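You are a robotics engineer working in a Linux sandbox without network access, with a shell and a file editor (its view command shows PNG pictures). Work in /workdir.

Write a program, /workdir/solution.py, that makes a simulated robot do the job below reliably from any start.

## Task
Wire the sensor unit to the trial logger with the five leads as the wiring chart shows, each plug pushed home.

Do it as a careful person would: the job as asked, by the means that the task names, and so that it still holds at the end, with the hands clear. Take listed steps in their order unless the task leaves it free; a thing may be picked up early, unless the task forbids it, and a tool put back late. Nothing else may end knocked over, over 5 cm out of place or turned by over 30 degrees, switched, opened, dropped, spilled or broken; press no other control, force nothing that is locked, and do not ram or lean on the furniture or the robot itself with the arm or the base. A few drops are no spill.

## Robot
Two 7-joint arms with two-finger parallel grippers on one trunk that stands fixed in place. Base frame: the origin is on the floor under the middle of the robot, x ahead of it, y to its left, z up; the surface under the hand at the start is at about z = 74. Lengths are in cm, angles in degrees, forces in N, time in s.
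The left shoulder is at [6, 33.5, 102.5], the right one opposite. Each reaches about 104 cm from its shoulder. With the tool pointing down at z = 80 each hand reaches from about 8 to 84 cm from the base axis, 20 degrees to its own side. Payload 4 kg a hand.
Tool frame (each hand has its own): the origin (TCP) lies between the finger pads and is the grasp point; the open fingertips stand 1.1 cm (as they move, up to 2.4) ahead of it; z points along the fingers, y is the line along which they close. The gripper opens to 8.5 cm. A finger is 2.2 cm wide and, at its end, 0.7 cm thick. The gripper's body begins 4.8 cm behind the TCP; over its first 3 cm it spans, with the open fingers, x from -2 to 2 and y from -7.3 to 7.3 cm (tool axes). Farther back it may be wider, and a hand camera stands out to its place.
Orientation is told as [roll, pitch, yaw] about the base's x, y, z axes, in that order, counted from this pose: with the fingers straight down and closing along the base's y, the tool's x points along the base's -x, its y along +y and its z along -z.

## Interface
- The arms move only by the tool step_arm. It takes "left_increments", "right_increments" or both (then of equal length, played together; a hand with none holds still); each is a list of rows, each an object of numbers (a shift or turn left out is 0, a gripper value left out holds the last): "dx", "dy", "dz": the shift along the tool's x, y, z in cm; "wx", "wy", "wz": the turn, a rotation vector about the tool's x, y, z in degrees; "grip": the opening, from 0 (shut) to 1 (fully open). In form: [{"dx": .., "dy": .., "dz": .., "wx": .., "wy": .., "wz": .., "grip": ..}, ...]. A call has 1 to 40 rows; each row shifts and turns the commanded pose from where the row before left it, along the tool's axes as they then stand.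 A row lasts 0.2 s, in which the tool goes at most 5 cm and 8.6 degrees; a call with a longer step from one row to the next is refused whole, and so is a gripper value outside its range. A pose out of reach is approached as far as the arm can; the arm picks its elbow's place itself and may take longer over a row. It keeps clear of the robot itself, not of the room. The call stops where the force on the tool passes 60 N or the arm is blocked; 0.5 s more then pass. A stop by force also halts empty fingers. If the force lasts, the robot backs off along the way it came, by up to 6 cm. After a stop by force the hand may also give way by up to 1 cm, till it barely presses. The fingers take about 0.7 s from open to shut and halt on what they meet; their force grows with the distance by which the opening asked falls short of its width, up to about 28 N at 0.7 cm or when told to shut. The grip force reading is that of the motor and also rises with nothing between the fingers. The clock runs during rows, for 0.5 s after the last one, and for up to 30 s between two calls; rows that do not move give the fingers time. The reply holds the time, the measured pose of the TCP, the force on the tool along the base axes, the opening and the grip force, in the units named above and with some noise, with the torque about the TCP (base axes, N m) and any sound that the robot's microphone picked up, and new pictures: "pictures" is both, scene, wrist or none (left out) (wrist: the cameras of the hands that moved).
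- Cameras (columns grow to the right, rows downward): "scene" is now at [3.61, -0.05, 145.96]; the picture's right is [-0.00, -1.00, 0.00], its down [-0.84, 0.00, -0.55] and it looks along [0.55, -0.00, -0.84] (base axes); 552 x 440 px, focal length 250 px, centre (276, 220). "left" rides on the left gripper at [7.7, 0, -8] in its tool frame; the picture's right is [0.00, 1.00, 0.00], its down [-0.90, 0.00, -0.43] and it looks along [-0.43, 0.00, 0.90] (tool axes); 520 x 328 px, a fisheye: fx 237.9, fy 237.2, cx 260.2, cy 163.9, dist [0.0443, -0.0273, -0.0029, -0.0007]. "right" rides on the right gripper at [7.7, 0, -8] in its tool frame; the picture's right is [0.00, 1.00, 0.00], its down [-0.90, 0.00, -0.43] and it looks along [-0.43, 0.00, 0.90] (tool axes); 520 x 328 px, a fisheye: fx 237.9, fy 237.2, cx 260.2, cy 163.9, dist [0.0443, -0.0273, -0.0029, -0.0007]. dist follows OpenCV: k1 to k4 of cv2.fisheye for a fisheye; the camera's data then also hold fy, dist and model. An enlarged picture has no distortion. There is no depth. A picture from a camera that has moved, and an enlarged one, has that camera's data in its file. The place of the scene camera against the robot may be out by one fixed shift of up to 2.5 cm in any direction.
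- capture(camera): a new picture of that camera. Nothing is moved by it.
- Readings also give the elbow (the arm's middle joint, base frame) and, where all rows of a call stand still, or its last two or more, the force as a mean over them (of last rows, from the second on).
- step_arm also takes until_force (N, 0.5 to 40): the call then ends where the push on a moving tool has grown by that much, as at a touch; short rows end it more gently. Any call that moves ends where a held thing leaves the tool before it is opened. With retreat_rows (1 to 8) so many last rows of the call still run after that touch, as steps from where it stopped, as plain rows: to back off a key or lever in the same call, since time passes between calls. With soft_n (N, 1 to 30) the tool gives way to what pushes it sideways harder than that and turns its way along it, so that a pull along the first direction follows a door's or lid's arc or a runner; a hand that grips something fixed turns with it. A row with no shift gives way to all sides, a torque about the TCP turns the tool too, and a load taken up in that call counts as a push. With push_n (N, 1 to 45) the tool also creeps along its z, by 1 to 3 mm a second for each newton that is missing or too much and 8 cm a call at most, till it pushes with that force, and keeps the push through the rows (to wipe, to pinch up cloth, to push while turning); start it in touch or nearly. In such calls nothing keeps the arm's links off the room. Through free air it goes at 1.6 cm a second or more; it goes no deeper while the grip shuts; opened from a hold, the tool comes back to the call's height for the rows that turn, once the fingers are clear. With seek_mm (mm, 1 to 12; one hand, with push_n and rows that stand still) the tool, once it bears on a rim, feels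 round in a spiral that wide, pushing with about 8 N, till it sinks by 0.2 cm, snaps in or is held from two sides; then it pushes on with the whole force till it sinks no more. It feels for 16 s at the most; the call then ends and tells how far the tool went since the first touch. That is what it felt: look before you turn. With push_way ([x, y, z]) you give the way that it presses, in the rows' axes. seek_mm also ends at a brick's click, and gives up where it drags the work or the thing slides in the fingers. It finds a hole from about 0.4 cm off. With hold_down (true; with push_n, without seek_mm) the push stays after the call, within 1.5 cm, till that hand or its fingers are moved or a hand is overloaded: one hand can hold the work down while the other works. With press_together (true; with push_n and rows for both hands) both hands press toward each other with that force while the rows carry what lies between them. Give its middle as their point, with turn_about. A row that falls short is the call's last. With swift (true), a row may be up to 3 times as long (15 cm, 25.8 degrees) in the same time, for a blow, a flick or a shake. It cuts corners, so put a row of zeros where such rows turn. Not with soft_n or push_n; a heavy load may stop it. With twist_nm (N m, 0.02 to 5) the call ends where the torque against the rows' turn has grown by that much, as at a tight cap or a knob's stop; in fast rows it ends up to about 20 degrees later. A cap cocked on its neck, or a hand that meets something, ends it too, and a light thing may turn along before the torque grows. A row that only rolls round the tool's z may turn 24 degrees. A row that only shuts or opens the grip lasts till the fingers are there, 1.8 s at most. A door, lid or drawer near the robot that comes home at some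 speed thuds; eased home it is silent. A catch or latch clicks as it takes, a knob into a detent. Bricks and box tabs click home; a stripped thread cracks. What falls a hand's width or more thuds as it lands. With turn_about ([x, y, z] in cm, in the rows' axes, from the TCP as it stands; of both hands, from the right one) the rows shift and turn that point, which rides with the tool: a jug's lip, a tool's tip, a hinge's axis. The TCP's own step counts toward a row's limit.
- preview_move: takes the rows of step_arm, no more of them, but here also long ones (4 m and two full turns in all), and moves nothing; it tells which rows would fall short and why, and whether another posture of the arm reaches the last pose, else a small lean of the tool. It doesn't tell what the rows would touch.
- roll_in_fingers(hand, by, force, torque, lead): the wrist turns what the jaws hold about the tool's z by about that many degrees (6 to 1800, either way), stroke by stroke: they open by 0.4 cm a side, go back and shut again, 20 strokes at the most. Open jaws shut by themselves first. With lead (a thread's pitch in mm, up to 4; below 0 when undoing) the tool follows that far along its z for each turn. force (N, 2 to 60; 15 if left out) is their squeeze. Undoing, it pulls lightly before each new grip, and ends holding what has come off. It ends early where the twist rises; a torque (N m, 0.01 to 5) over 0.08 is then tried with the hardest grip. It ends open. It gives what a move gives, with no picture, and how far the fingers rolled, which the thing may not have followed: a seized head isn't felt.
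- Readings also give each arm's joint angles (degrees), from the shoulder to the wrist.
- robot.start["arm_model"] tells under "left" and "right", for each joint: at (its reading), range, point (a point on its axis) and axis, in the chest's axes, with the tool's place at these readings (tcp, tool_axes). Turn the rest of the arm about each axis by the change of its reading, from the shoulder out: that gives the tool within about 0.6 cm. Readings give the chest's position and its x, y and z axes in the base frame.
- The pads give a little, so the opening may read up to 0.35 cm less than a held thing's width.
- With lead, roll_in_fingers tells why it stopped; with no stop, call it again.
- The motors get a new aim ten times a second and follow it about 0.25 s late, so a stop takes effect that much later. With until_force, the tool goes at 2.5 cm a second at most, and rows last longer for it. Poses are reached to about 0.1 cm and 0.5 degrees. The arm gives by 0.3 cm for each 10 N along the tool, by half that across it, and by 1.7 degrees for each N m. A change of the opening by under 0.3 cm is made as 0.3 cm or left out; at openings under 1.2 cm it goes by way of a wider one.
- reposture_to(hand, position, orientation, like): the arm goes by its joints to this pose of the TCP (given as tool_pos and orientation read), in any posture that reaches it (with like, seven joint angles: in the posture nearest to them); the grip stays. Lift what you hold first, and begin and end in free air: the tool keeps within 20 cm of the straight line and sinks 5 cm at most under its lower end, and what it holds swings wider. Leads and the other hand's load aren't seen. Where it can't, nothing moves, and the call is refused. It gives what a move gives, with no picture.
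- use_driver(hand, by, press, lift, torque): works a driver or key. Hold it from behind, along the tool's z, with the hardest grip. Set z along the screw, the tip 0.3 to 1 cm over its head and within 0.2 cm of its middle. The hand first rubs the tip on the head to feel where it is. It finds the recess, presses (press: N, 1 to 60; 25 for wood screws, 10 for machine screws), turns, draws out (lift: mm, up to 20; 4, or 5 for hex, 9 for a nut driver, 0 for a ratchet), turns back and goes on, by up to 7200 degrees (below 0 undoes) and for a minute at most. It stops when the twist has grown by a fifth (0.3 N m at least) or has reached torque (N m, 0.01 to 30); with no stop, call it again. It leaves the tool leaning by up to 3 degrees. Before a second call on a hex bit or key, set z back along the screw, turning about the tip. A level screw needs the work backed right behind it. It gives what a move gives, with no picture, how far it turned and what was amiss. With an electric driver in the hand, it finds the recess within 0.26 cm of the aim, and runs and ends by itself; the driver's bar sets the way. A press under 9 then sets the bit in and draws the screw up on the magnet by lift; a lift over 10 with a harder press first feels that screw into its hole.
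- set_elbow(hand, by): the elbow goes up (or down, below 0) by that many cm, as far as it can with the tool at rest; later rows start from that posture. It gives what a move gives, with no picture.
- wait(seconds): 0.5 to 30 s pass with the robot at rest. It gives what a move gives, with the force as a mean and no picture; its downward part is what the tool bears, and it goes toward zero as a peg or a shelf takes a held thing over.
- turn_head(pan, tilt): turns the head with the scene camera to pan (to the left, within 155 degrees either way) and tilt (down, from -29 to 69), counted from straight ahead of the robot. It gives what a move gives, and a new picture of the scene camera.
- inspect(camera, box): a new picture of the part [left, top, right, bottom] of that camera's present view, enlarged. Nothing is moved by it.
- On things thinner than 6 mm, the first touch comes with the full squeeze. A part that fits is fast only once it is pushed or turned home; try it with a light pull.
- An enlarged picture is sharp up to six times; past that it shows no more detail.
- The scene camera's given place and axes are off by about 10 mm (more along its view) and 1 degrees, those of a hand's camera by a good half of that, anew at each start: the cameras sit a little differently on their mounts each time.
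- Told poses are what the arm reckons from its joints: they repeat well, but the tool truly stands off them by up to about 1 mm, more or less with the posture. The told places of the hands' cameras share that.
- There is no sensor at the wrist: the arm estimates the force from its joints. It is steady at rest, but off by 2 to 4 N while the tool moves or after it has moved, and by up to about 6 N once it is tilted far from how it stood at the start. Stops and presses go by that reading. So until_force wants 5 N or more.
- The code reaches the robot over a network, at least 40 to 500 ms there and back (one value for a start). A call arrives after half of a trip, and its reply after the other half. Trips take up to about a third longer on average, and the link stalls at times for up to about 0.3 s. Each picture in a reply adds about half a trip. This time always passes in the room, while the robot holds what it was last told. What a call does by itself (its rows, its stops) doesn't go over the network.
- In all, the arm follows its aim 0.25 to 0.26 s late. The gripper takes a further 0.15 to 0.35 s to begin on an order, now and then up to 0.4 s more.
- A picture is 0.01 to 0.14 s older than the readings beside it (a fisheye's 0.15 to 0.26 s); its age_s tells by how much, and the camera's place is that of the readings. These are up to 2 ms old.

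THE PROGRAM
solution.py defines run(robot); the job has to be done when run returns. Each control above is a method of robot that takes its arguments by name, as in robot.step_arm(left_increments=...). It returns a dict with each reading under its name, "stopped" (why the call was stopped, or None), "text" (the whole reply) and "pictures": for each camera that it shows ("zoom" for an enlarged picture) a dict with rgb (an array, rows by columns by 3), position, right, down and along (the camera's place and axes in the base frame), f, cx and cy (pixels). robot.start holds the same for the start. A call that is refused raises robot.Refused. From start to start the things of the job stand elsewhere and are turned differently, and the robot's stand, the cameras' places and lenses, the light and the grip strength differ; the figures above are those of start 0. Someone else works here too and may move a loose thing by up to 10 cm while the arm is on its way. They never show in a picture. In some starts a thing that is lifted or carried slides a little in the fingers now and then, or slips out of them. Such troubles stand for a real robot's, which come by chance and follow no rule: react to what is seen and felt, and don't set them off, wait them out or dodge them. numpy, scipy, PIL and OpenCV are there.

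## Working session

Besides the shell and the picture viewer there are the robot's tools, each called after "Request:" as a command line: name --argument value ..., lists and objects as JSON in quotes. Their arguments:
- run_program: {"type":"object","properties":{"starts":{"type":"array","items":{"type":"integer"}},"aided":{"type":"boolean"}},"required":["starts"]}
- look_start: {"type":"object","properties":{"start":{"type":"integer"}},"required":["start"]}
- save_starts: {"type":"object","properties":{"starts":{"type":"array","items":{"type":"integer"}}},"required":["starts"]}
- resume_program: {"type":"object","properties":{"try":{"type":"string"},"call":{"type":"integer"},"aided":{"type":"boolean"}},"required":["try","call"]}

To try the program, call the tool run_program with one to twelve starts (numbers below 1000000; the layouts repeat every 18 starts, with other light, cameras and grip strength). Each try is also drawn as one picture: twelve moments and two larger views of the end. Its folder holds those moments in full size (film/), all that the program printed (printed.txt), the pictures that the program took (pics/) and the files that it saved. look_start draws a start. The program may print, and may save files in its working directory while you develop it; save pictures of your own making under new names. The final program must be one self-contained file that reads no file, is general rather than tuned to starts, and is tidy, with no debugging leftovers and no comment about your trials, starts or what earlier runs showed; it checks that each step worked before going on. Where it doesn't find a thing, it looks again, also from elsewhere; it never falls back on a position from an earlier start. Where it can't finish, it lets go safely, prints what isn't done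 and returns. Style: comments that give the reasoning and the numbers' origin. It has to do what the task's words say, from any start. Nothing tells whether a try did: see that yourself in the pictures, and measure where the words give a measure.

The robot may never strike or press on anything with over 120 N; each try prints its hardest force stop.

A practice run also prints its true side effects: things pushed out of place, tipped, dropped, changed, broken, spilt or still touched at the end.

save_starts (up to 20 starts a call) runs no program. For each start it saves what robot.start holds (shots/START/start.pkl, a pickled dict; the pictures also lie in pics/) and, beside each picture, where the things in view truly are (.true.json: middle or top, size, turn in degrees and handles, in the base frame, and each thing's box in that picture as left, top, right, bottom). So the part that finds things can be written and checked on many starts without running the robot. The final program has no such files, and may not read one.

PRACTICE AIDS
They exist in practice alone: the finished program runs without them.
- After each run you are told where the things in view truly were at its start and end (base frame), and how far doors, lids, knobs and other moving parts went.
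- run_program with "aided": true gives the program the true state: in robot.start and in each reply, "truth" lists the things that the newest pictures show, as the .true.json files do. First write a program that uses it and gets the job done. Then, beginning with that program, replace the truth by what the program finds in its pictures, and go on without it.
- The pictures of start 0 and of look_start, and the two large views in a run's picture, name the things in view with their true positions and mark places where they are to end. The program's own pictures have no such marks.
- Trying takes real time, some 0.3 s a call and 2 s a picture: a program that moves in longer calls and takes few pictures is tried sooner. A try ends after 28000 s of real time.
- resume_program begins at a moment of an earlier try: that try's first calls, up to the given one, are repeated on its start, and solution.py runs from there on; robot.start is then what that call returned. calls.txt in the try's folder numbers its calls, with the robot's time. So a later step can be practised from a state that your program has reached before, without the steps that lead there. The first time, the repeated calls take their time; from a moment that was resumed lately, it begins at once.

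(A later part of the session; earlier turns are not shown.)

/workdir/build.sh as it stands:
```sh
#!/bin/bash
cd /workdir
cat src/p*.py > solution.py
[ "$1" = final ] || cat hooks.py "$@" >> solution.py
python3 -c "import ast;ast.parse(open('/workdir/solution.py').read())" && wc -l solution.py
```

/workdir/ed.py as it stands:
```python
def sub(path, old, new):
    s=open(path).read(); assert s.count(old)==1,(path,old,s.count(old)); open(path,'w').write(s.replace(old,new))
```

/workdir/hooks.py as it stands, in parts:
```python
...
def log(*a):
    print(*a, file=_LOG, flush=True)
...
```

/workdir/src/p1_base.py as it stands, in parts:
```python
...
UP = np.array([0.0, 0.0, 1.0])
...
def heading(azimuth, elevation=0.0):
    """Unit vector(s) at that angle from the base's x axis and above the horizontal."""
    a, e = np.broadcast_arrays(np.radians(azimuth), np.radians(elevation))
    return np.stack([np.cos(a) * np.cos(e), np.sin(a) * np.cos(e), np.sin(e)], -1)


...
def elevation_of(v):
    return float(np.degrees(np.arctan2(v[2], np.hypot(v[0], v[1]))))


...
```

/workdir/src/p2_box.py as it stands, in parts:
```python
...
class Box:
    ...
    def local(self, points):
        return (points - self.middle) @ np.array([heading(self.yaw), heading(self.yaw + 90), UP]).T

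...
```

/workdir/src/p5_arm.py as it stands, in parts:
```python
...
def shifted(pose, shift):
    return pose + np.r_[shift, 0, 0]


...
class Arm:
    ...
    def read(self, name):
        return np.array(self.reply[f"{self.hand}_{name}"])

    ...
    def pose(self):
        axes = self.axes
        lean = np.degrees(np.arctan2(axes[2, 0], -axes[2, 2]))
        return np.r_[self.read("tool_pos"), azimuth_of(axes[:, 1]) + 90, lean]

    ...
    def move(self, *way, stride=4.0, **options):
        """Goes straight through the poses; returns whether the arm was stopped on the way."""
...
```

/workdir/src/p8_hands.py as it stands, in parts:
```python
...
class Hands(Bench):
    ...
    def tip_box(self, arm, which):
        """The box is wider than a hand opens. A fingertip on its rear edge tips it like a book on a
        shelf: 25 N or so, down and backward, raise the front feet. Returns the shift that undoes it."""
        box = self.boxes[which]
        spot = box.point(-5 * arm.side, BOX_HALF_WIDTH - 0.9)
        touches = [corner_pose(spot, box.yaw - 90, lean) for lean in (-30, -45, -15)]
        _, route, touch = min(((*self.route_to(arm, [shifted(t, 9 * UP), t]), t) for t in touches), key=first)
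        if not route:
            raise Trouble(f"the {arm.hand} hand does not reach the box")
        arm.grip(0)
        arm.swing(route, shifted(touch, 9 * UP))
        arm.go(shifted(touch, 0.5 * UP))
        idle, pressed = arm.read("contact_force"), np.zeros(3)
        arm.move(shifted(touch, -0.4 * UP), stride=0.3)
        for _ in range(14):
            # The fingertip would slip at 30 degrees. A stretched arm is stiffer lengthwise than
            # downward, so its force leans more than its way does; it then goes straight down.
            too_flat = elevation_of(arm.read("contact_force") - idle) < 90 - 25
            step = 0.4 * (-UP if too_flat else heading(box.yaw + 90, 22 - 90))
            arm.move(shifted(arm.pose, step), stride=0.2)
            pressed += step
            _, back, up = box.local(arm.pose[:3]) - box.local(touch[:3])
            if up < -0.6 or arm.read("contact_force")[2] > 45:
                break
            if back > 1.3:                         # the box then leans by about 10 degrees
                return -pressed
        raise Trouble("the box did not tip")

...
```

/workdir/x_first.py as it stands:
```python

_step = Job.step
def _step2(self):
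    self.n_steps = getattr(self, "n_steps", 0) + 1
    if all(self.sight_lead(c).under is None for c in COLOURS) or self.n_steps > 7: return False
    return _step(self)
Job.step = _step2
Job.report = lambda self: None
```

```bash
cd /workdir && sed -n 70,147p runs/054_start502017/log.txt | cut -c1-200; ls runs/054_start502017/ runs/054_start502017/pics | head -50
```

```text
  = sight_lead L(88 red {0:<red [42.84, 7.56, 74.71] az90.0 el0.0> 1:<red [43.76, -40.26, 74.71] az-90.0 el0.0>} None)
  = sight_lead L(-200 blue {0:<blue [53.96, 8.81, 74.71] az100.0 el0.0> 1:<blue [63.84, -38.06, 74.71] az-75.0 el0.0>} 1)
  = sight_lead L(274 yellow {0:<yellow [30.34, 18.19, 74.71] az90.0 el0.0> 1:<yellow [29.46, -29.64, 74.71] az-90.0 el0.0>} None)
  = sight_lead L(84 green {0:<green [40.51, 9.34, 74.71] az85.0 el0.0> 1:<green [39.54, -38.96, 74.71] az-90.0 el0.0>} None)
  = sight_lead L(81 white {0:<white [37.54, 24.54, 74.71] az90.0 el0.0> 1:<white [30.96, -22.24, 74.71] az-120.0 el0.0>} None)
  = options blue freeing0:4 freeing1:-3 crowd [0.00 0.02]
>> try_freeing [L(-200 blue {0:<blue [53.96, 8.81, 74.71] az100.0 el0.0> 1:<blue [63.84, -38.06, 74.71] az-75.0 el0.0>} 1) 1]
  = clear_places [<blue [47.46, -37.26, 74.71] az-98.0 el0.0> <blue [48.96, -40.26, 74.71] az-95.8 el0.0> <blue [48.96, -43.26, 74.71] az-95.5 el0.0> <blue [50.46, -37.26, 74.71] az-94.3 el0.0> <blue 
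>> shift [<blue [63.84, -38.06, 74.71] az-75.0 el0.0> <blue [47.46, -37.26, 74.71] az-98.0 el0.0> [12.67 right <blue [0.0, 0.0, 2.05] az0.0 el0.0> [-29,55,-56,68,-136,-78,82]] None 1]
>> take [right [-29,55,-56,68,-136,-78,82] <blue [0.0, 0.0, 2.05] az0.0 el0.0> <blue [63.84, -38.06, 74.71] az-75.0 el0.0>]
   #48 repo t108.5 r [63.88,-38.09,89.72] o0.0,105.1 F[-1.1,-0.6,-1.3] w8.51/0.0 q[-29,56,-57,67,-135,-78,82] 
   #49 step t110.0 r [63.76,-37.97,83.8] o0.1,105.1 F[-0.2,-0.2,-0.5] w5.5/0.0 q[-30,59,-55,73,-132,-71,79] 
   #51 capture right pic19
  = fit_plug [<blue [63.79, -38.0, 74.66] az-77.8 el1.4> 0.95]
  = sight_plug <blue [63.79, -38.0, 74.66] az-77.8 el0.0>
   #52 step t112.2 r [63.77,-37.97,83.82] o0.1,105.1 F[-0.2,-0.2,-0.5] w2.24/0.0 q[-30,59,-55,73,-132,-71,79] 
   #53 step t113.2 r [63.81,-38.02,81.63] o0.0,102.0 F[0.0,-0.1,-2.4] w2.24/0.1 q[-29,61,-53,73,-132,-69,76] 
   #54 step t115.7 r [63.79,-38.0,76.74] o0.0,102.1 F[-0.8,-1.1,-1.9] w2.24/0.0 q[-28,65,-51,75,-129,-64,74] 
   #55 step t117.3 r [63.78,-38.01,76.81] o0.0,102.1 F[-0.3,-0.7,-1.9] w1.41/40.0 q[-28,64,-51,75,-129,-64,74] 
  = take [63.79,-38.0,76.71,-77.76,0.0]
>> tip_box [left 1]
   #56 step t120.5 l [42.01,54.02,101.99] o28.0,-65.1 F[0.8,-0.5,-0.7] w0.0/32.1 q[-44,27,-49,93,-136,-87,50] 
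   #57 repo t127.3 l [65.22,-6.4,91.66] o-27.8,-4.6 F[0.9,3.1,-0.5] w0.0/32.0 q[27,55,-40,60,-117,-68,-69] 
   #58 repo t128.6 l [62.93,-13.17,90.49] o-30.2,2.9 F[-0.2,2.0,-1.7] w0.0/32.3 q[34,57,-38,58,-116,-66,-80] 
   #59 step t129.8 l [62.91,-13.08,82.0] o-30.1,2.9 F[1.3,1.4,-0.7] w0.0/32.0 q[33,63,-36,62,-111,-59,-88] 
   #60 step t131.2 l [63.07,-13.1,81.42] o-29.9,3.1 F[1.3,0.8,4.4] w0.0/29.5 q[33,64,-36,62,-111,-59,-88] 
   #61 step t132.2 l [63.09,-13.11,81.42] o-29.8,3.0 F[-2.9,3.1,9.5] w0.0/30.0 q[33,64,-36,62,-111,-59,-88] 
   #62 step t133.2 l [63.14,-13.12,81.42] o-29.8,3.1 F[-5.8,5.5,13.8] w0.0/30.0 q[33,64,-36,62,-111,-59,-88] 
   #63 step t134.4 l [63.17,-13.15,81.42] o-30.0,3.1 F[-7.0,6.8,18.0] w0.0/29.8 q[34,64,-36,62,-111,-59,-88] 
   #64 step t135.6 l [63.18,-13.15,81.42] o-30.1,3.2 F[-9.0,8.5,22.8] w0.0/29.6 q[34,64,-36,62,-110,-59,-88] 
   #65 step t136.7 l [63.18,-13.15,81.42] o-30.2,3.2 F[-10.8,10.3,27.7] w0.0/29.6 q[34,64,-36,62,-110,-59,-88] 
   #66 step t137.9 l [63.19,-13.15,81.41] o-30.4,3.3 F[-12.1,10.7,32.1] w0.0/29.9 q[34,64,-36,62,-110,-59,-88] 
   #67 step t139.1 l [63.2,-13.23,81.4] o-30.9,3.1 F[-11.9,12.7,37.5] w0.0/30.5 q[34,64,-36,61,-110,-59,-89] 
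   #68 step t140.1 l [63.22,-13.22,81.4] o-30.8,3.1 F[-16.4,15.5,42.7] w0.0/30.7 q[34,64,-36,62,-110,-59,-89] 
   #69 step t141.3 l [63.78,-13.16,81.37] o-31.4,3.7 F[-11.4,14.1,42.5] w0.0/29.8 q[34,64,-35,62,-109,-58,-89] 
   #70 step t142.8 l [64.72,-13.09,81.16] o-32.0,3.8 F[0.4,2.3,-1.1] w0.0/32.1 q[34,65,-35,60,-109,-58,-89] [S: arm was blocked; the commanded pose is now the measured one] | stops so far: 1 | stopped
  = tip_box [-0.6,-0.03,3.88]
   #71 step t150.7 r [47.67,-37.05,78.67] o-0.4,82.1 F[2.7,3.0,-2.7] w1.41/40.2 q[-37,48,-48,110,-130,-45,42] stops so far: 1
   #72 step t152.1 r [47.53,-37.18,76.85] o0.1,82.0 F[0.8,1.0,-2.5] w1.41/39.5 q[-36,49,-46,111,-128,-44,40] stops so far: 1
   #73 step t155.5 l [63.96,-13.2,85.08] o-31.9,3.7 F[0.2,1.8,-1.8] w0.0/32.0 q[34,61,-36,60,-111,-61,-87] stops so far: 1
  = try_freeing True
   #74 step t156.7 r [47.46,-37.3,76.84] o0.1,82.0 F[-0.4,-0.8,-2.1] w2.62/0.0 q[-36,49,-46,111,-128,-44,40] stops so far: 1
>> rest [right]
   #75 step t157.8 r [47.48,-37.34,87.95] o0.1,82.0 F[-1.8,-2.0,-1.6] w2.62/0.0 q[-43,40,-58,105,-140,-58,51] stops so far: 1
   #76 repo t160.2 r [41.97,-54.07,102.08] o27.8,65.3 F[-2.0,0.0,-1.9] w2.62/0.1 q[-44,27,-49,93,-136,-86,51] stops so far: 1
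   #77 step t161.4 l [63.97,-13.21,85.09] o-31.9,3.4 F[0.7,2.2,-1.7] w1.22/0.1 q[34,62,-36,60,-111,-62,-86] stops so far: 1
>> rest [left]
   #78 step t162.3 l [63.97,-13.22,87.99] o-31.9,3.7 F[-0.6,-0.6,-2.4] w1.22/0.1 q[34,60,-37,59,-113,-63,-84] stops so far: 1
   #79 repo t169.3 l [46.89,52.44,100.79] o24.6,-53.8 F[1.8,-2.0,-2.2] w1.22/0.0 q[-39,30,-47,90,-134,-84,37] stops so far: 1
   #80 repo t170.7 l [41.96,53.99,101.96] o28.0,-65.1 F[3.3,0.2,-1.4] w1.22/0.0 q[-44,27,-49,94,-135,-86,50] stops so far: 1
>> look []
   #81 inspect scene pic20
   #82 inspect scene pic21
   #83 inspect scene pic22
  = follow_box [<box [62.9, 6.99, 78.81] -88.8> 0.94]
  = follow_box [<box [56.59, -19.3, 78.91] -110.4> 0.95]
  = sight_lead L(90 red {0:<red [42.84, 7.56, 74.71] az90.0 el0.0> 1:<red [44.16, -40.46, 74.71] az-85.0 el0.0>} None)
  = sight_lead L(-200 blue {0:<blue [54.46, 7.19, 74.71] az105.0 el0.0> 1:<blue [47.54, -37.26, 74.71] az-110.0 el0.0>} 0)
  = sight_lead L(90 red {0:<red [42.84, 7.56, 74.71] az90.0 el0.0> 1:<red [44.16, -40.46, 74.71] az-85.0 el0.0>} None)
  = sight_lead L(-200 blue {0:<blue [54.46, 7.19, 74.71] az105.0 el0.0> 1:<blue [47.54, -37.26, 74.71] az-110.0 el0.0>} 0)
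  = sight_lead L(276 yellow {0:<yellow [30.34, 18.19, 74.71] az90.0 el0.0> 1:<yellow [29.46, -29.64, 74.71] az-90.0 el0.0>} None)
  = sight_lead L(87 green {0:<green [40.51, 9.26, 74.71] az85.0 el0.0> 1:<green [39.54, -38.96, 74.71] az-90.0 el0.0>} None)
  = sight_lead L(81 white {0:<white [37.54, 24.54, 74.71] az90.0 el0.0> 1:<white [30.96, -22.24, 74.71] az-120.0 el0.0>} None)
  = options blue freeing0:8 freeing1:16 crowd [0.00 0.00]
>> try_freeing [L(-200 blue {0:<blue [54.46, 7.19, 74.71] az105.0 el0.0> 1:<blue [47.54, -37.26, 74.71] az-110.0 el0.0>} 0) 0]
  = clear_places [<blue [50.46, 9.24, 74.71] az86.4 el0.0> <blue [47.46, 9.24, 74.71] az90.1 el0.0> <blue [48.96, 12.24, 74.71] az88.4 el0.0> <blue [50.46, 15.24, 74.71] az86.8 el0.0> <blue [47.46, 15
>> shift [<blue [54.46, 7.19, 74.71] az105.0 el0.0> <blue [50.46, 9.24, 74.71] az86.4 el0.0> [19.37 left <blue [-0.6, 0.0, 2.45] az-90.0 el0.0> [4,48,-47,75,-145,-72,113]] None 0]
>> take [left [4,48,-47,75,-145,-72,113] <blue [-0.6, 0.0, 2.45] az-90.0 el0.0> <blue [54.46, 7.19, 74.71] az105.0 el0.0>]
   #84 repo t177.4 l [55.03,7.33,90.11] o0.0,-165.2 F[1.4,1.6,-1.9] w1.22/0.0 q[4,49,-48,75,-144,-72,112] stops so far: 1
   #85 step t178.9 l [55.03,7.41,84.19] o-0.1,-164.8 F[0.5,0.7,-0.5] w5.5/0.1 q[4,53,-46,79,-140,-65,109] stops so far: 1
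   #87 capture left pic23
  = fit_plug [<blue [54.48, 7.2, 74.68] az107.7 el-0.2> 0.87]
  = sight_plug <blue [54.48, 7.2, 74.68] az107.7 el-0.0>
   #88 step t181.1 l [55.04,7.4,84.21] o-0.1,-164.8 F[0.5,0.7,-0.6] w4.64/0.1 q[4,53,-46,79,-140,-65,109] stops so far: 1
   #89 step t181.9 l [55.06,7.33,82.13] o0.0,-162.1 F[1.9,-0.7,-0.5] w4.64/0.1 q[5,55,-45,80,-140,-63,106] stops so far: 1
   #90 step t184.5 l [55.07,7.37,77.18] o0.0,-162.7 F[1.6,0.6,0.2] w4.64/0.1 q[6,58,-42,82,-137,-57,104] stops so far: 1
   #91 step t185.9 l [55.1,7.38,77.41] o0.0,-162.9 F[-1.3,-0.3,3.1] w3.2/39.3 q[6,58,-42,82,-137,-57,105] stops so far: 1
  = take [55.05,7.38,77.13,17.67,0.0]
runs/054_start502017/:
calls.txt
film
film.png
log.txt
pics
printed.txt
solution.py

runs/054_start502017/pics:
000_left.json
000_left.png
000_right.json
000_right.png
000_scene.json
000_scene.png
015_scene.json
015_scene.png
016_zoom.json
016_zoom.png
017_zoom.json
017_zoom.png
022_left.json
022_left.png
027_left.json
027_left.png
031_left.json
031_left.png
035_left.json
035_left.png
042_right.json
042_right.png
046_right.json
046_right.png
050_right.json
050_right.png
054_right.json
054_right.png
057_zoom.json
057_zoom.png
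058_zoom.json
058_zoom.png
059_zoom.json
059_zoom.png
060_zoom.json
060_zoom.png
061_zoom.json
061_zoom.png
062_zoom.json
062_zoom.png
```

```bash
cd /workdir && cat > tips2.py <<'E'
import glob,re,sys
import numpy as np
for f in sorted(glob.glob(f'/workdir/runs/{sys.argv[1]}_*/log.txt')):
    L=open(f).read().split('\n')
    for i,l in enumerate(L):
        if l.startswith('>> tip_box'):
            rows=[];res=''
            for m in L[i+1:]:
                if 'tip_box' in m: res='OK' if m.startswith('  =') else 'FAIL '+m[11:40]; break
                g=re.search(r' step t\S+ \w \[(.*?)\] o(\S+) F\[(.*?)\]',m)
                if g: rows.append((np.array(eval(g[1])),eval(g[2]),np.array(eval(g[3]))))
            if len(rows)<3: print(f.split('/')[3],l[11:],res); continue
            P0,o,F0=rows[1]; a=np.radians(o[1]); R=np.array([[np.cos(a),np.sin(a),0],[-np.sin(a),np.cos(a),0],[0,0,1]])
            out=[]
            for P,_,F in rows[2:][-int(sys.argv[2]):]:
                d=R@(P-P0); g=R@(F-F0)
                out.append('%.1f:%.0f,%.0f,%.0f'%(d[0],-g[0],g[1],g[2]))
            print(f.split('/')[3][9:],l[12:-1],'%.0f'%o[0],'x%.0f'%P0[0],'n%d'%(len(rows)-2),' '.join(out),res)
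E
python3 tips2.py 053 7; python3 tips2.py 054 4 | grep -- "-30 \|-31 "
```

```text
385530 right 0 -30 x69 n9 0.3:6,-5,13 0.3:10,-6,18 0.4:13,-8,24 0.5:15,-10,28 0.8:13,-9,29 1.3:9,-7,32 1.8:5,-3,30 OK
385530 left 0 -15 x70 n8 0.1:6,1,12 0.1:9,1,18 0.3:10,1,22 0.5:12,3,27 0.8:12,4,32 1.2:8,3,34 1.6:3,2,34 OK
441582 right 0 -30 x69 n9 0.1:11,-5,14 0.4:8,-2,14 0.6:11,-2,20 0.8:11,-3,24 0.9:12,-3,28 1.2:9,-2,29 1.8:5,-0,29 OK
385530 right 0 -30 x69 n10 0.5:14,-9,31 0.6:15,-9,35 1.0:10,-8,34 1.8:1,-1,-1 FAIL the box did not tip
385530 right 0 -30 x69 n10 0.4:13,-7,30 0.5:13,-9,33 0.7:10,-8,37 1.3:2,1,1 OK
385530 right 0 -30 x69 n13 0.3:13,-12,39 0.9:2,3,-1 1.0:2,3,1 1.1:-0,3,3 FAIL the box did not tip
500001 left 1 -30 x63 n10 0.3:14,8,33 0.4:15,10,37 0.8:10,8,41 1.4:3,5,40 OK
500010 right 0 -30 x69 n11 0.3:16,-11,35 0.3:16,-12,38 0.6:13,-12,40 1.3:1,1,-1 FAIL the box did not tip
500010 right 0 -30 x69 n13 0.4:15,-10,41 1.1:2,2,-1 1.2:1,2,1 1.3:1,2,4 FAIL the box did not tip
500010 right 0 -30 x69 n10 0.5:10,-7,28 0.6:12,-8,31 1.1:8,-7,32 1.5:0,-1,-2 FAIL the box did not tip
500010 right 0 -30 x69 n10 0.6:11,-8,27 0.6:11,-7,31 1.1:7,-7,31 1.6:2,-4,31 OK
500012 right 0 -30 x67 n10 0.1:17,-11,33 0.1:19,-13,38 0.1:17,-12,40 0.2:15,-12,45 FAIL the box did not tip
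500012 right 0 -30 x67 n10 0.4:16,-9,32 0.4:17,-10,36 0.7:12,-8,39 1.4:-1,1,-1 OK
501009 left 1 -30 x63 n10 0.2:12,12,34 0.2:14,13,37 0.2:16,15,42 0.3:16,16,46 FAIL the box did not tip
501009 left 1 -30 x63 n10 0.1:11,10,32 0.1:16,13,38 0.1:16,14,42 0.1:16,15,45 FAIL the box did not tip
501009 left 1 -30 x63 n10 0.3:12,12,34 0.3:13,13,39 0.3:15,15,43 0.3:15,16,46 FAIL the box did not tip
501009 left 1 -30 x63 n10 0.3:12,11,32 0.3:13,12,37 0.4:15,14,42 0.4:16,15,46 FAIL the box did not tip
501018 right 0 -30 x69 n15 0.6:4,-1,5 0.6:3,-2,10 0.7:6,-2,14 0.7:8,-3,17 FAIL the box did not tip
501018 right 0 -30 x69 n9 0.6:9,-2,24 0.8:11,-3,27 1.1:9,-5,30 1.5:6,-4,32 OK
502017 left 1 -30 x63 n11 0.3:13,12,38 0.3:17,15,43 0.9:12,13,43 1.8:1,1,-0 OK
502026 right 0 -30 x69 n11 0.4:12,-9,32 0.4:14,-11,36 0.7:11,-11,39 1.3:1,-2,-0 FAIL the box did not tip
502026 right 0 -30 x69 n10 0.7:13,-7,28 0.8:13,-7,32 1.3:8,-7,32 1.6:5,-4,32 OK
503034 right 0 -30 x69 n10 0.3:14,-8,28 0.5:13,-7,31 0.7:12,-6,35 1.4:1,-0,0 OK
504006 right 0 -30 x69 n10 0.5:13,-7,30 0.5:13,-8,34 1.2:7,-6,34 1.6:-2,-1,-2 FAIL the box did not tip
504006 right 0 -30 x69 n9 0.6:12,-5,26 0.8:9,-5,28 1.1:6,-4,29 1.7:1,-1,29 OK
```

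```bash
cd /workdir && python3 - <<'E'
from ed import sub
sub('src/p8_hands.py','''        for _ in range(14):
            # The fingertip would slip at 30 degrees. A stretched arm is stiffer lengthwise than
            # downward, so its force leans more than its way does; it then goes straight down.
            too_flat = elevation_of(arm.read("contact_force") - idle) < 90 - 25
            step = 0.4 * (-UP if too_flat else heading(box.yaw + 90, 22 - 90))
            arm.move(shifted(arm.pose, step), stride=0.2)
            pressed += step
            _, back, up = box.local(arm.pose[:3]) - box.local(touch[:3])
            if up < -0.6 or arm.read("contact_force")[2] > 45:
                break
            if back > 1.3:                         # the box then leans by about 10 degrees
                return -pressed
''','''        way = heading(box.yaw + 90, 28 - 90)       # friction holds the fingertip to about 33 degrees
        for _ in range(16):
            push = idle - arm.read("contact_force")
            _, back, up = box.local(arm.pose[:3]) - box.local(touch[:3])
            if up < -0.6 or push[2] < -42 or (back > 0.8 and push[2] > -8):
                break
            if back > 1.3:                         # the box then leans by about 10 degrees
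                return -pressed
            # The arm gives by 1 cm for about 13 N, but not the same way as it is pushed. So each step
            # both adds 5 N and steers the force back on its way.
            step = ((push @ way + 5) * way - push) / 13
            step *= min(1, 0.4 / np.linalg.norm(step))
            arm.move(shifted(arm.pose, step), stride=0.2)
            pressed += step
''')
E
grep -n "def heading" -A6 src/p1_base.py; grep -n "elevation_of" src/*.py; grep -n "    def read" -A5 src/p5_arm.py; ./build.sh x_first.py
```

```text
59:def heading(azimuth, elevation=0.0):
60-    """Unit vector(s) at that angle from the base's x axis and above the horizontal."""
61-    a, e = np.broadcast_arrays(np.radians(azimuth), np.radians(elevation))
62-    return np.stack([np.cos(a) * np.cos(e), np.sin(a) * np.cos(e), np.sin(e)], -1)
63-
64-
65-def azimuth_of(v):
src/p1_base.py:69:def elevation_of(v):
src/p7_bench.py:51:    return pose_with(held.middle, plug.middle, azimuth_of(plug.axis) + azimuth_of(held.axis), elevation_of(held.axis))
130:    def read(self, name):
131-        return np.array(self.reply[f"{self.hand}_{name}"])
132-
133-    @property
134-    def posture(self):
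135-        return self.read("joint angles")
2072 solution.py
```

Request:
run_program --starts '[385530,500010,501018,502026,500012,501020,500001,501009,502017,502028,503034,504006]'

```text
start 385530: the program ran to its end; ended at 447 s after 242 calls; force stops 0; side effects: none; picture: runs/055_start385530/film.png
truly, at the start (base frame, cm): red lead middle [44.9, -5.0, 74.3]; red plug middle [45.5, 19.7, 74.7], turned 0.0 degrees; red plug middle [43.1, -29.7, 74.7], turned 178.0 degrees; blue lead middle [56.0, -2.2, 74.3]; blue plug middle [55.2, 22.7, 74.7], turned -179.0 degrees; blue plug middle [56.9, -27.0, 74.7], turned 2.0 degrees; yellow lead middle [36.8, 6.1, 74.3]; yellow plug middle [37.2, 30.9, 74.7], turned 179.0 degrees; yellow plug middle [36.5, -18.8, 74.7], turned 0.0 degrees; green lead middle [61.6, 15.5, 74.3]; green plug middle [65.0, 40.2, 74.7], turned 169.0 degrees; green plug middle [58.1, -9.1, 74.7], turned -6.0 degrees; white lead middle [45.3, 6.3, 74.3]; white plug middle [41.3, 30.8, 74.7], turned -173.0 degrees; white plug middle [48.3, -18.4, 74.7], turned 1.0 degrees; trial logger middle [67.2, -6.8, 76.4], turned -89.0 degrees
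truly, at the end (base frame, cm): red lead middle [44.9, -5.0, 74.3]; red plug middle [45.5, 19.7, 74.7], turned 0.0 degrees; red plug middle [43.1, -29.7, 74.7], turned 178.0 degrees; blue lead middle [56.0, -2.2, 74.3]; blue plug middle [55.2, 22.7, 74.7], turned -179.0 degrees; blue plug middle [56.9, -27.0, 74.7], turned 2.0 degrees; yellow lead middle [36.8, 6.1, 74.3]; yellow plug middle [37.2, 30.9, 74.7], turned 179.0 degrees; yellow plug middle [36.5, -18.8, 74.7], turned 0.0 degrees; green lead middle [59.2, 15.3, 74.3]; green plug middle [55.8, 39.7, 74.7], turned -180.0 degrees; green plug middle [58.0, -9.4, 74.7], turned 0.0 degrees; white lead middle [45.3, 6.3, 74.3]; white plug middle [41.3, 30.8, 74.7], turned -173.0 degrees; white plug middle [48.3, -18.4, 74.7], turned 1.0 degrees
Setback: the box did not tip.
Setback: the box did not tip.
Setback: the box did not tip.
Setback: the box did not tip.
Setback: the box did not tip.
Setback: the box did not tip.

start 500010: the program ran to its end; ended at 435 s after 217 calls; force stops 0; side effects: none; picture: runs/055_start500010/film.png
truly, at the start (base frame, cm): red lead middle [44.9, -5.0, 74.3]; red plug middle [45.5, 19.7, 74.7], turned 0.0 degrees; red plug middle [43.1, -29.7, 74.7], turned 178.0 degrees; blue lead middle [56.0, -2.2, 74.3]; blue plug middle [55.2, 22.7, 74.7], turned -179.0 degrees; blue plug middle [56.9, -27.1, 74.7], turned 2.0 degrees; yellow lead middle [36.8, 6.0, 74.3]; yellow plug middle [37.2, 30.9, 74.7], turned 179.0 degrees; yellow plug middle [36.5, -18.9, 74.7], turned 0.0 degrees; green lead middle [61.6, 15.5, 74.3]; green plug middle [65.0, 40.2, 74.7], turned 169.0 degrees; green plug middle [58.1, -9.2, 74.7], turned -6.0 degrees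; white lead middle [45.3, 6.2, 74.3]; white plug middle [41.3, 30.8, 74.7], turned -173.0 degrees; white plug middle [48.3, -18.5, 74.7], turned 1.0 degrees; trial logger middle [67.2, -6.9, 76.4], turned -89.0 degrees
truly, at the end (base frame, cm): red lead middle [44.9, -5.0, 74.3]; red plug middle [45.5, 19.7, 74.7], turned 0.0 degrees; red plug middle [43.1, -29.7, 74.7], turned 178.0 degrees; blue lead middle [56.0, -2.2, 74.3]; blue plug middle [55.2, 22.7, 74.7], turned -179.0 degrees; blue plug middle [56.9, -27.1, 74.7], turned 2.0 degrees; yellow lead middle [36.8, 6.0, 74.3]; yellow plug middle [37.2, 30.9, 74.7], turned 179.0 degrees; yellow plug middle [36.5, -18.9, 74.7], turned 0.0 degrees; green lead middle [56.7, 16.8, 74.4]; green plug middle [58.9, 41.4, 74.7], turned 174.0 degrees; green plug middle [51.4, -7.4, 74.7], turned -13.0 degrees; white lead middle [45.3, 6.2, 74.3]; white plug middle [41.3, 30.8, 74.7], turned -173.0 degrees; white plug middle [48.3, -18.5, 74.7], turned 1.0 degrees
Setback: the green plug is not in the fingers.
Setback: the box did not tip.

start 501018: the program ran to its end; ended at 267 s after 136 calls; force stops 0; side effects: none; picture: runs/055_start501018/film.png
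truly, at the start (base frame, cm): red lead middle [44.9, -5.0, 74.3]; red plug middle [45.5, 19.7, 74.7], turned 0.0 degrees; red plug middle [43.1, -29.7, 74.7], turned 178.0 degrees; blue lead middle [56.0, -2.2, 74.3]; blue plug middle [55.2, 22.7, 74.7], turned -179.0 degrees; blue plug middle [56.9, -27.0, 74.7], turned 2.0 degrees; yellow lead middle [36.8, 6.1, 74.3]; yellow plug middle [37.2, 30.9, 74.7], turned 179.0 degrees; yellow plug middle [36.5, -18.8, 74.7], turned 0.0 degrees; green lead middle [61.6, 15.5, 74.3]; green plug middle [65.0, 40.2, 74.7], turned 169.0 degrees; green plug middle [58.1, -9.1, 74.7], turned -6.0 degrees; white lead middle [45.3, 6.3, 74.3]; white plug middle [41.3, 30.8, 74.7], turned -173.0 degrees; white plug middle [48.3, -18.4, 74.7], turned 1.0 degrees; trial logger middle [67.2, -6.8, 76.4], turned -89.0 degrees
truly, at the end (base frame, cm): red lead middle [44.9, -5.0, 74.3]; red plug middle [45.5, 19.7, 74.7], turned 0.0 degrees; red plug middle [43.1, -29.7, 74.7], turned 178.0 degrees; blue lead middle [56.0, -2.2, 74.3]; blue plug middle [55.2, 22.7, 74.7], turned -179.0 degrees; blue plug middle [56.9, -27.0, 74.7], turned 2.0 degrees; yellow lead middle [36.8, 6.1, 74.3]; yellow plug middle [37.2, 30.9, 74.7], turned 179.0 degrees; yellow plug middle [36.5, -18.8, 74.7], turned 0.0 degrees; green lead middle [55.7, 15.7, 74.4]; green plug middle [56.0, 40.2, 74.7], turned -173.0 degrees; green plug middle [51.1, -8.6, 74.7], turned -8.0 degrees; white lead middle [45.3, 6.3, 74.3]; white plug middle [41.3, 30.8, 74.7], turned -173.0 degrees; white plug middle [48.3, -18.4, 74.7], turned 1.0 degrees
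Setback: the box did not tip.

start 502026: the program ran to its end; ended at 225 s after 111 calls; force stops 0; side effects: none; picture: runs/055_start502026/film.png
truly, at the start (base frame, cm): red lead middle [44.9, -5.0, 74.3]; red plug middle [45.5, 19.7, 74.7], turned 0.0 degrees; red plug middle [43.1, -29.7, 74.7], turned 178.0 degrees; blue lead middle [56.0, -2.2, 74.3]; blue plug middle [55.2, 22.7, 74.7], turned -179.0 degrees; blue plug middle [56.9, -27.0, 74.7], turned 2.0 degrees; yellow lead middle [36.8, 6.1, 74.3]; yellow plug middle [37.2, 30.9, 74.7], turned 179.0 degrees; yellow plug middle [36.5, -18.8, 74.7], turned 0.0 degrees; green lead middle [61.6, 15.5, 74.3]; green plug middle [65.0, 40.2, 74.7], turned 169.0 degrees; green plug middle [58.1, -9.1, 74.7], turned -6.0 degrees; white lead middle [45.3, 6.3, 74.3]; white plug middle [41.3, 30.8, 74.7], turned -173.0 degrees; white plug middle [48.3, -18.4, 74.7], turned 1.0 degrees; sensor unit middle [65.1, 18.2, 76.5], turned -90.0 degrees
truly, at the end (base frame, cm): red lead middle [44.9, -5.0, 74.3]; red plug middle [45.5, 19.7, 74.7], turned 0.0 degrees; red plug middle [43.1, -29.7, 74.7], turned 178.0 degrees; blue lead middle [56.0, -2.2, 74.3]; blue plug middle [55.2, 22.7, 74.7], turned -179.0 degrees; blue plug middle [56.9, -27.0, 74.7], turned 2.0 degrees; yellow lead middle [36.8, 6.1, 74.3]; yellow plug middle [37.2, 30.9, 74.7], turned 179.0 degrees; yellow plug middle [36.5, -18.8, 74.7], turned 0.0 degrees; green lead middle [55.7, 15.7, 74.4]; green plug middle [56.0, 40.1, 74.7], turned -175.0 degrees; green plug middle [51.5, -8.6, 74.7], turned -7.0 degrees; white lead middle [45.3, 6.3, 74.3]; white plug middle [41.3, 30.8, 74.7], turned -173.0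 degrees; white plug middle [48.3, -18.4, 74.7], turned 1.0 degrees

start 500012: the program ran to its end; ended at 252 s after 134 calls; force stops 0; side effects: none; picture: runs/055_start500012/film.png
truly, at the start (base frame, cm): red lead middle [46.1, -6.6, 74.3]; red plug middle [42.3, 18.0, 74.7], turned 1.0 degrees; red plug middle [49.2, -31.4, 74.7], turned -173.0 degrees; blue lead middle [58.1, -1.5, 74.2]; blue plug middle [54.6, 23.2, 74.7], turned -172.0 degrees; blue plug middle [61.8, -26.1, 75.0], turned 53.0 degrees; yellow lead middle [31.9, 2.7, 74.3]; yellow plug middle [31.2, 27.6, 74.7], turned -179.0 degrees; yellow plug middle [32.7, -22.2, 74.7], turned 2.0 degrees; green lead middle [50.3, 14.2, 74.3]; green plug middle [48.3, 39.0, 74.7], turned -176.0 degrees; green plug middle [52.4, -10.6, 74.7], turned 5.0 degrees; white lead middle [43.5, 13.9, 74.3]; white plug middle [43.5, 38.8, 74.7], turned 180.0 degrees; white plug middle [43.5, -10.9, 74.7], turned 0.0 degrees; trial logger middle [62.7, -9.5, 76.5], turned -92.0 degrees
truly, at the end (base frame, cm): red lead middle [46.1, -6.6, 74.3]; red plug middle [42.3, 18.0, 74.7], turned 1.0 degrees; red plug middle [49.2, -31.4, 74.7], turned -173.0 degrees; blue lead middle [55.5, -3.8, 74.3]; blue plug middle [54.7, 21.0, 74.7], turned 5.0 degrees; blue plug middle [54.8, -28.6, 74.7], turned 179.0 degrees; yellow lead middle [31.9, 2.7, 74.3]; yellow plug middle [31.2, 27.6, 74.7], turned -179.0 degrees; yellow plug middle [32.7, -22.2, 74.7], turned 2.0 degrees; green lead middle [50.3, 14.2, 74.3]; green plug middle [48.3, 39.0, 74.7], turned -176.0 degrees; green plug middle [52.4, -10.6, 74.7], turned 5.0 degrees; white lead middle [43.5, 13.9, 74.3]; white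 plug middle [43.5, 38.8, 74.7], turned 180.0 degrees; white plug middle [43.5, -10.9, 74.7], turned 0.0 degrees
Setback: the box did not tip.

start 501020: the program ran to its end; ended at 229 s after 107 calls; force stops 0; side effects: none; picture: runs/055_start501020/film.png
truly, at the start (base frame, cm): red lead middle [46.1, -6.6, 74.3]; red plug middle [42.3, 18.0, 74.7], turned 1.0 degrees; red plug middle [49.2, -31.4, 74.7], turned -173.0 degrees; blue lead middle [58.1, -1.5, 74.2]; blue plug middle [54.6, 23.2, 74.7], turned -172.0 degrees; blue plug middle [61.8, -26.1, 75.0], turned 53.0 degrees; yellow lead middle [31.9, 2.7, 74.3]; yellow plug middle [31.2, 27.6, 74.7], turned -179.0 degrees; yellow plug middle [32.7, -22.2, 74.7], turned 2.0 degrees; green lead middle [50.3, 14.2, 74.3]; green plug middle [48.3, 39.0, 74.7], turned -176.0 degrees; green plug middle [52.4, -10.6, 74.7], turned 5.0 degrees; white lead middle [43.5, 13.9, 74.3]; white plug middle [43.5, 38.8, 74.7], turned 180.0 degrees; white plug middle [43.5, -10.9, 74.7], turned 0.0 degrees; sensor unit middle [62.7, 16.4, 76.4], turned -89.0 degrees
truly, at the end (base frame, cm): red lead middle [46.1, -6.6, 74.3]; red plug middle [42.5, 18.0, 74.7], turned -164.0 degrees; red plug middle [49.4, -31.3, 74.7], turned 8.0 degrees; blue lead middle [49.3, -1.8, 74.6]; blue plug middle [34.6, 18.2, 74.7], turned 32.0 degrees; blue plug middle [58.5, -23.7, 75.5], turned 169.0 degrees; yellow lead middle [31.9, 2.7, 74.3]; yellow plug middle [31.2, 27.6, 74.7], turned -179.0 degrees; yellow plug middle [32.7, -22.2, 74.7], turned 2.0 degrees; green lead middle [50.3, 14.2, 74.3]; green plug middle [48.2, 39.0, 74.7], turned 165.0 degrees; green plug middle [52.3, -10.7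, 74.7], turned -178.0 degrees; white lead middle [43.5, 13.9, 74.3]; white plug middle [43.4, 38.8, 74.7], turned 122.0 degrees; white plug middle [43.4, -10.9, 74.7], turned 15.0 degrees

start 500001: the program ran to its end; ended at 517 s after 241 calls; force stops 0; side effects: none; picture: runs/055_start500001/film.png
truly, at the start (base frame, cm): red lead middle [43.4, -16.3, 74.3]; red plug middle [42.8, 8.5, 74.7], turned -179.0 degrees; red plug middle [44.0, -41.2, 74.7], turned 2.0 degrees; blue lead middle [59.0, -14.7, 74.3]; blue plug middle [53.8, 9.7, 74.7], turned 13.0 degrees; blue plug middle [63.9, -39.1, 74.7], turned -170.0 degrees; yellow lead middle [29.9, -5.7, 74.3]; yellow plug middle [30.3, 19.2, 74.7], turned 179.0 degrees; yellow plug middle [29.5, -30.6, 74.7], turned 1.0 degrees; green lead middle [39.5, -14.8, 74.3]; green plug middle [40.7, 10.1, 74.7], turned 174.0 degrees; green plug middle [39.4, -39.7, 74.7], turned 0.0 degrees; white lead middle [37.0, 0.4, 74.3]; white plug middle [37.3, 25.2, 74.7], turned 177.0 degrees; white plug middle [30.3, -23.1, 74.8], turned 20.0 degrees; sensor unit middle [62.8, 6.9, 76.4], turned -89.0 degrees
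truly, at the end (base frame, cm): red lead middle [43.4, -16.3, 74.3]; red plug middle [42.8, 8.5, 74.7], turned -179.0 degrees; red plug middle [44.0, -41.2, 74.7], turned 2.0 degrees; blue lead middle [59.0, -14.7, 74.3]; blue plug middle [54.0, 9.7, 74.7], turned 16.0 degrees; blue plug middle [64.0, -39.1, 74.7], turned -172.0 degrees; yellow lead middle [29.9, -5.7, 74.3]; yellow plug middle [30.3, 19.2, 74.7], turned 179.0 degrees; yellow plug middle [29.5, -30.6, 74.7], turned 1.0 degrees; green lead middle [39.5, -14.8, 74.3]; green plug middle [40.7, 10.1, 74.7], turned 174.0 degrees; green plug middle [39.4, -39.7, 74.7], turned 0.0 degrees; white lead middle [37.0, 0.4, 74.3]; white plug middle [37.3, 25.2, 74.7], turned 177.0 degrees; white plug middle [30.3, -23.1, 74.8], turned 20.0 degrees
Setback: the box did not tip.
Setback: the box did not tip.
Setback: the box did not tip.
Setback: the box did not tip.
Setback: the box did not tip.
Setback: the box did not tip.
Setback: the box did not tip.

start 501009: the program ran to its end; ended at 343 s after 174 calls; force stops 0; side effects: none; picture: runs/055_start501009/film.png
truly, at the start (base frame, cm): red lead middle [43.4, -16.3, 74.3]; red plug middle [42.8, 8.5, 74.7], turned -179.0 degrees; red plug middle [44.0, -41.2, 74.7], turned 2.0 degrees; blue lead middle [59.0, -14.7, 74.3]; blue plug middle [53.8, 9.7, 74.7], turned 13.0 degrees; blue plug middle [63.9, -39.1, 74.7], turned -170.0 degrees; yellow lead middle [29.9, -5.7, 74.3]; yellow plug middle [30.3, 19.2, 74.7], turned 179.0 degrees; yellow plug middle [29.5, -30.6, 74.7], turned 1.0 degrees; green lead middle [39.5, -14.8, 74.3]; green plug middle [40.7, 10.1, 74.7], turned 174.0 degrees; green plug middle [39.4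, -39.7, 74.7], turned 0.0 degrees; white lead middle [37.0, 0.4, 74.3]; white plug middle [37.3, 25.2, 74.7], turned 177.0 degrees; white plug middle [30.3, -23.1, 74.8], turned 20.0 degrees; trial logger middle [59.3, -18.4, 76.5], turned -87.0 degrees
truly, at the end (base frame, cm): red lead middle [43.4, -16.3, 74.3]; red plug middle [42.8, 8.5, 74.7], turned -179.0 degrees; red plug middle [44.0, -41.2, 74.7], turned 2.0 degrees; blue lead middle [51.6, -15.1, 74.3]; blue plug middle [52.3, 9.8, 74.7], turned 8.0 degrees; blue plug middle [50.5, -39.9, 74.7], turned 100.0 degrees; yellow lead middle [29.9, -5.7, 74.3]; yellow plug middle [30.3, 19.2, 74.7], turned 179.0 degrees; yellow plug middle [29.5, -30.6, 74.7], turned 1.0 degrees; green lead middle [39.5, -14.8, 74.3]; green plug middle [40.7, 10.1, 74.7], turned 174.0 degrees; green plug middle [39.4, -39.7, 74.7], turned 0.0 degrees; white lead middle [37.0, 0.4, 74.3]; white plug middle [37.3, 25.2, 74.7], turned 177.0 degrees; white plug middle [30.3, -23.1, 74.8], turned 20.0 degrees

start 502017: the program ran to its end; ended at 277 s after 142 calls; force stops 0; side effects: none; picture: runs/055_start502017/film.png
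truly, at the start (base frame, cm): red lead middle [43.4, -16.3, 74.3]; red plug middle [42.8, 8.5, 74.7], turned -179.0 degrees; red plug middle [44.0, -41.2, 74.7], turned 2.0 degrees; blue lead middle [59.0, -14.7, 74.3]; blue plug middle [53.8, 9.7, 74.7], turned 13.0 degrees; blue plug middle [63.9, -39.1, 74.7], turned -170.0 degrees; yellow lead middle [29.9, -5.7, 74.3]; yellow plug middle [30.3, 19.2, 74.7], turned 179.0 degrees; yellow plug middle [29.5, -30.6, 74.7], turned 1.0 degrees; green lead middle [39.5, -14.8, 74.3]; green plug middle [40.7, 10.1, 74.7], turned 174.0 degrees; green plug middle [39.4, -39.7, 74.7], turned 0.0 degrees; white lead middle [37.0, 0.4, 74.3]; white plug middle [37.3, 25.2, 74.7], turned 177.0 degrees; white plug middle [30.3, -23.1, 74.8], turned 20.0 degrees; trial logger middle [59.3, -18.4, 76.5], turned -87.0 degrees
truly, at the end (base frame, cm): red lead middle [43.4, -16.3, 74.3]; red plug middle [42.8, 8.5, 74.7], turned -179.0 degrees; red plug middle [44.0, -41.2, 74.7], turned 2.0 degrees; blue lead middle [49.9, -14.0, 74.3]; blue plug middle [47.4, 10.4, 74.7], turned 5.0 degrees; blue plug middle [47.2, -38.5, 74.7], turned 166.0 degrees; yellow lead middle [29.9, -5.7, 74.3]; yellow plug middle [30.3, 19.2, 74.7], turned 179.0 degrees; yellow plug middle [29.5, -30.6, 74.7], turned 1.0 degrees; green lead middle [39.5, -14.8, 74.3]; green plug middle [40.7, 10.1, 74.7], turned 174.0 degrees; green plug middle [39.4, -39.7, 74.7], turned 0.0 degrees; white lead middle [37.0, 0.4, 74.3]; white plug middle [37.3, 25.2, 74.7], turned 177.0 degrees; white plug middle [30.3, -23.1, 74.8], turned 20.0 degrees

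start 502028: the program ran to its end; ended at 262 s after 138 calls; force stops 0; side effects: none; picture: runs/055_start502028/film.png
truly, at the start (base frame, cm): red lead middle [46.1, -6.6, 74.3]; red plug middle [42.3, 18.0, 74.7], turned 1.0 degrees; red plug middle [49.2, -31.4, 74.7], turned -173.0 degrees; blue lead middle [58.1, -1.5, 74.2]; blue plug middle [54.6, 23.2, 74.7], turned -172.0 degrees; blue plug middle [61.8, -26.1, 75.0], turned 53.0 degrees; yellow lead middle [31.9, 2.7, 74.3]; yellow plug middle [31.2, 27.6, 74.7], turned -179.0 degrees; yellow plug middle [32.6, -22.2, 74.7], turned 2.0 degrees; green lead middle [50.3, 14.2, 74.3]; green plug middle [48.3, 39.0, 74.7], turned -176.0 degrees; green plug middle [52.4, -10.7, 74.7], turned 5.0 degrees; white lead middle [43.5, 13.9, 74.3]; white plug middle [43.5, 38.8, 74.7], turned 180.0 degrees; white plug middle [43.5, -11.0, 74.7], turned 0.0 degrees; sensor unit middle [62.7, 16.4, 76.4], turned -89.0 degrees
truly, at the end (base frame, cm): red lead middle [46.1, -6.6, 74.3]; red plug middle [42.3, 18.0, 74.7], turned 1.0 degrees; red plug middle [49.2, -31.4, 74.7], turned -173.0 degrees; blue lead middle [49.4, -5.3, 74.5]; blue plug middle [36.4, 15.5, 74.7], turned 30.0 degrees; blue plug middle [56.5, -28.6, 74.7], turned -171.0 degrees; yellow lead middle [31.9, 2.7, 74.3]; yellow plug middle [31.2, 27.6, 74.7], turned -179.0 degrees; yellow plug middle [32.6, -22.2, 74.7], turned 2.0 degrees; green lead middle [50.2, 14.1, 74.3]; green plug middle [48.2, 39.0, 74.7], turned 7.0 degrees; green plug middle [51.6, -10.8, 74.7], turned -177.0 degrees; white lead middle [43.5, 13.9, 74.3]; white plug middle [43.4, 38.8, 74.7], turned 176.0 degrees; white plug middle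 [43.4, -11.0, 74.7], turned 12.0 degrees

start 503034: the program ran to its end; ended at 499 s after 241 calls; force stops 0; side effects: none; picture: runs/055_start503034/film.png
truly, at the start (base frame, cm): red lead middle [44.9, -5.0, 74.3]; red plug middle [45.5, 19.7, 74.7], turned 0.0 degrees; red plug middle [43.1, -29.7, 74.7], turned 178.0 degrees; blue lead middle [56.0, -2.2, 74.3]; blue plug middle [55.2, 22.7, 74.7], turned -179.0 degrees; blue plug middle [56.9, -27.1, 74.7], turned 2.0 degrees; yellow lead middle [36.8, 6.0, 74.3]; yellow plug middle [37.2, 30.9, 74.7], turned 179.0 degrees; yellow plug middle [36.5, -18.9, 74.7], turned 0.0 degrees; green lead middle [61.6, 15.5, 74.3]; green plug middle [65.0, 40.2, 74.7], turned 169.0 degrees; green plug middle [58.1, -9.2, 74.7], turned -6.0 degrees; white lead middle [45.3, 6.2, 74.3]; white plug middle [41.3, 30.8, 74.7], turned -173.0 degrees; white plug middle [48.3, -18.5, 74.7], turned 1.0 degrees; sensor unit middle [65.1, 18.2, 76.5], turned -90.0 degrees
truly, at the end (base frame, cm): red lead middle [44.9, -5.0, 74.3]; red plug middle [45.5, 19.7, 74.7], turned 0.0 degrees; red plug middle [43.1, -29.7, 74.7], turned 178.0 degrees; blue lead middle [56.0, -2.2, 74.3]; blue plug middle [55.1, 22.7, 74.7], turned 5.0 degrees; blue plug middle [56.8, -27.1, 74.7], turned 176.0 degrees; yellow lead middle [36.8, 6.0, 74.3]; yellow plug middle [37.2, 30.9, 74.7], turned 179.0 degrees; yellow plug middle [36.5, -18.9, 74.7], turned 0.0 degrees; green lead middle [53.6, 17.3, 74.6]; green plug middle [64.7, 39.1, 74.7], turned 160.0 degrees; green plug middle [38.9, -2.6, 74.7], turned 139.0 degrees; white lead middle [45.3, 6.2, 74.3]; white plug middle [41.3, 30.8, 74.7],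 turned -173.0 degrees; white plug middle [48.3, -18.5, 74.7], turned 1.0 degrees
Setback: the box did not tip.
Setback: the box did not tip.
Setback: the box did not tip.
Setback: the box did not tip.
Setback: the box did not tip.
Setback: the box did not tip.

start 504006: the program ran to its end; ended at 269 s after 137 calls; force stops 0; side effects: none; picture: runs/055_start504006/film.png
truly, at the start (base frame, cm): red lead middle [44.9, -5.0, 74.3]; red plug middle [45.5, 19.7, 74.7], turned 0.0 degrees; red plug middle [43.1, -29.7, 74.7], turned 178.0 degrees; blue lead middle [56.0, -2.2, 74.3]; blue plug middle [55.2, 22.7, 74.7], turned -179.0 degrees; blue plug middle [56.9, -27.1, 74.7], turned 2.0 degrees; yellow lead middle [36.8, 6.0, 74.3]; yellow plug middle [37.2, 30.9, 74.7], turned 179.0 degrees; yellow plug middle [36.5, -18.9, 74.7], turned 0.0 degrees; green lead middle [61.6, 15.5, 74.3]; green plug middle [65.0, 40.2, 74.7], turned 169.0 degrees; green plug middle [58.1, -9.2, 74.7], turned -6.0 degrees; white lead middle [45.3, 6.2, 74.3]; white plug middle [41.3, 30.8, 74.7], turned -173.0 degrees; white plug middle [48.3, -18.5, 74.7], turned 1.0 degrees; sensor unit middle [65.1, 18.2, 76.5], turned -90.0 degrees
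truly, at the end (base frame, cm): red lead middle [44.9, -5.0, 74.3]; red plug middle [45.5, 19.7, 74.7], turned 0.0 degrees; red plug middle [43.1, -29.7, 74.7], turned 178.0 degrees; blue lead middle [56.0, -2.2, 74.3]; blue plug middle [55.2, 22.7, 74.7], turned -179.0 degrees; blue plug middle [56.9, -27.1, 74.7], turned 2.0 degrees; yellow lead middle [36.8, 6.0, 74.3]; yellow plug middle [37.2, 30.9, 74.7], turned 179.0 degrees; yellow plug middle [36.5, -18.9, 74.7], turned 0.0 degrees; green lead middle [55.6, 15.6, 74.4]; green plug middle [55.9, 40.0, 74.7], turned -175.0 degrees; green plug middle [51.5, -8.7, 74.7], turned -5.0 degrees; white lead middle [45.3, 6.2, 74.3]; white plug middle [41.3, 30.8, 74.7], turned -173.0 degrees; white plug middle [48.3, -18.5, 74.7], turned 1.0 degrees
Setback: the box did not tip.
```

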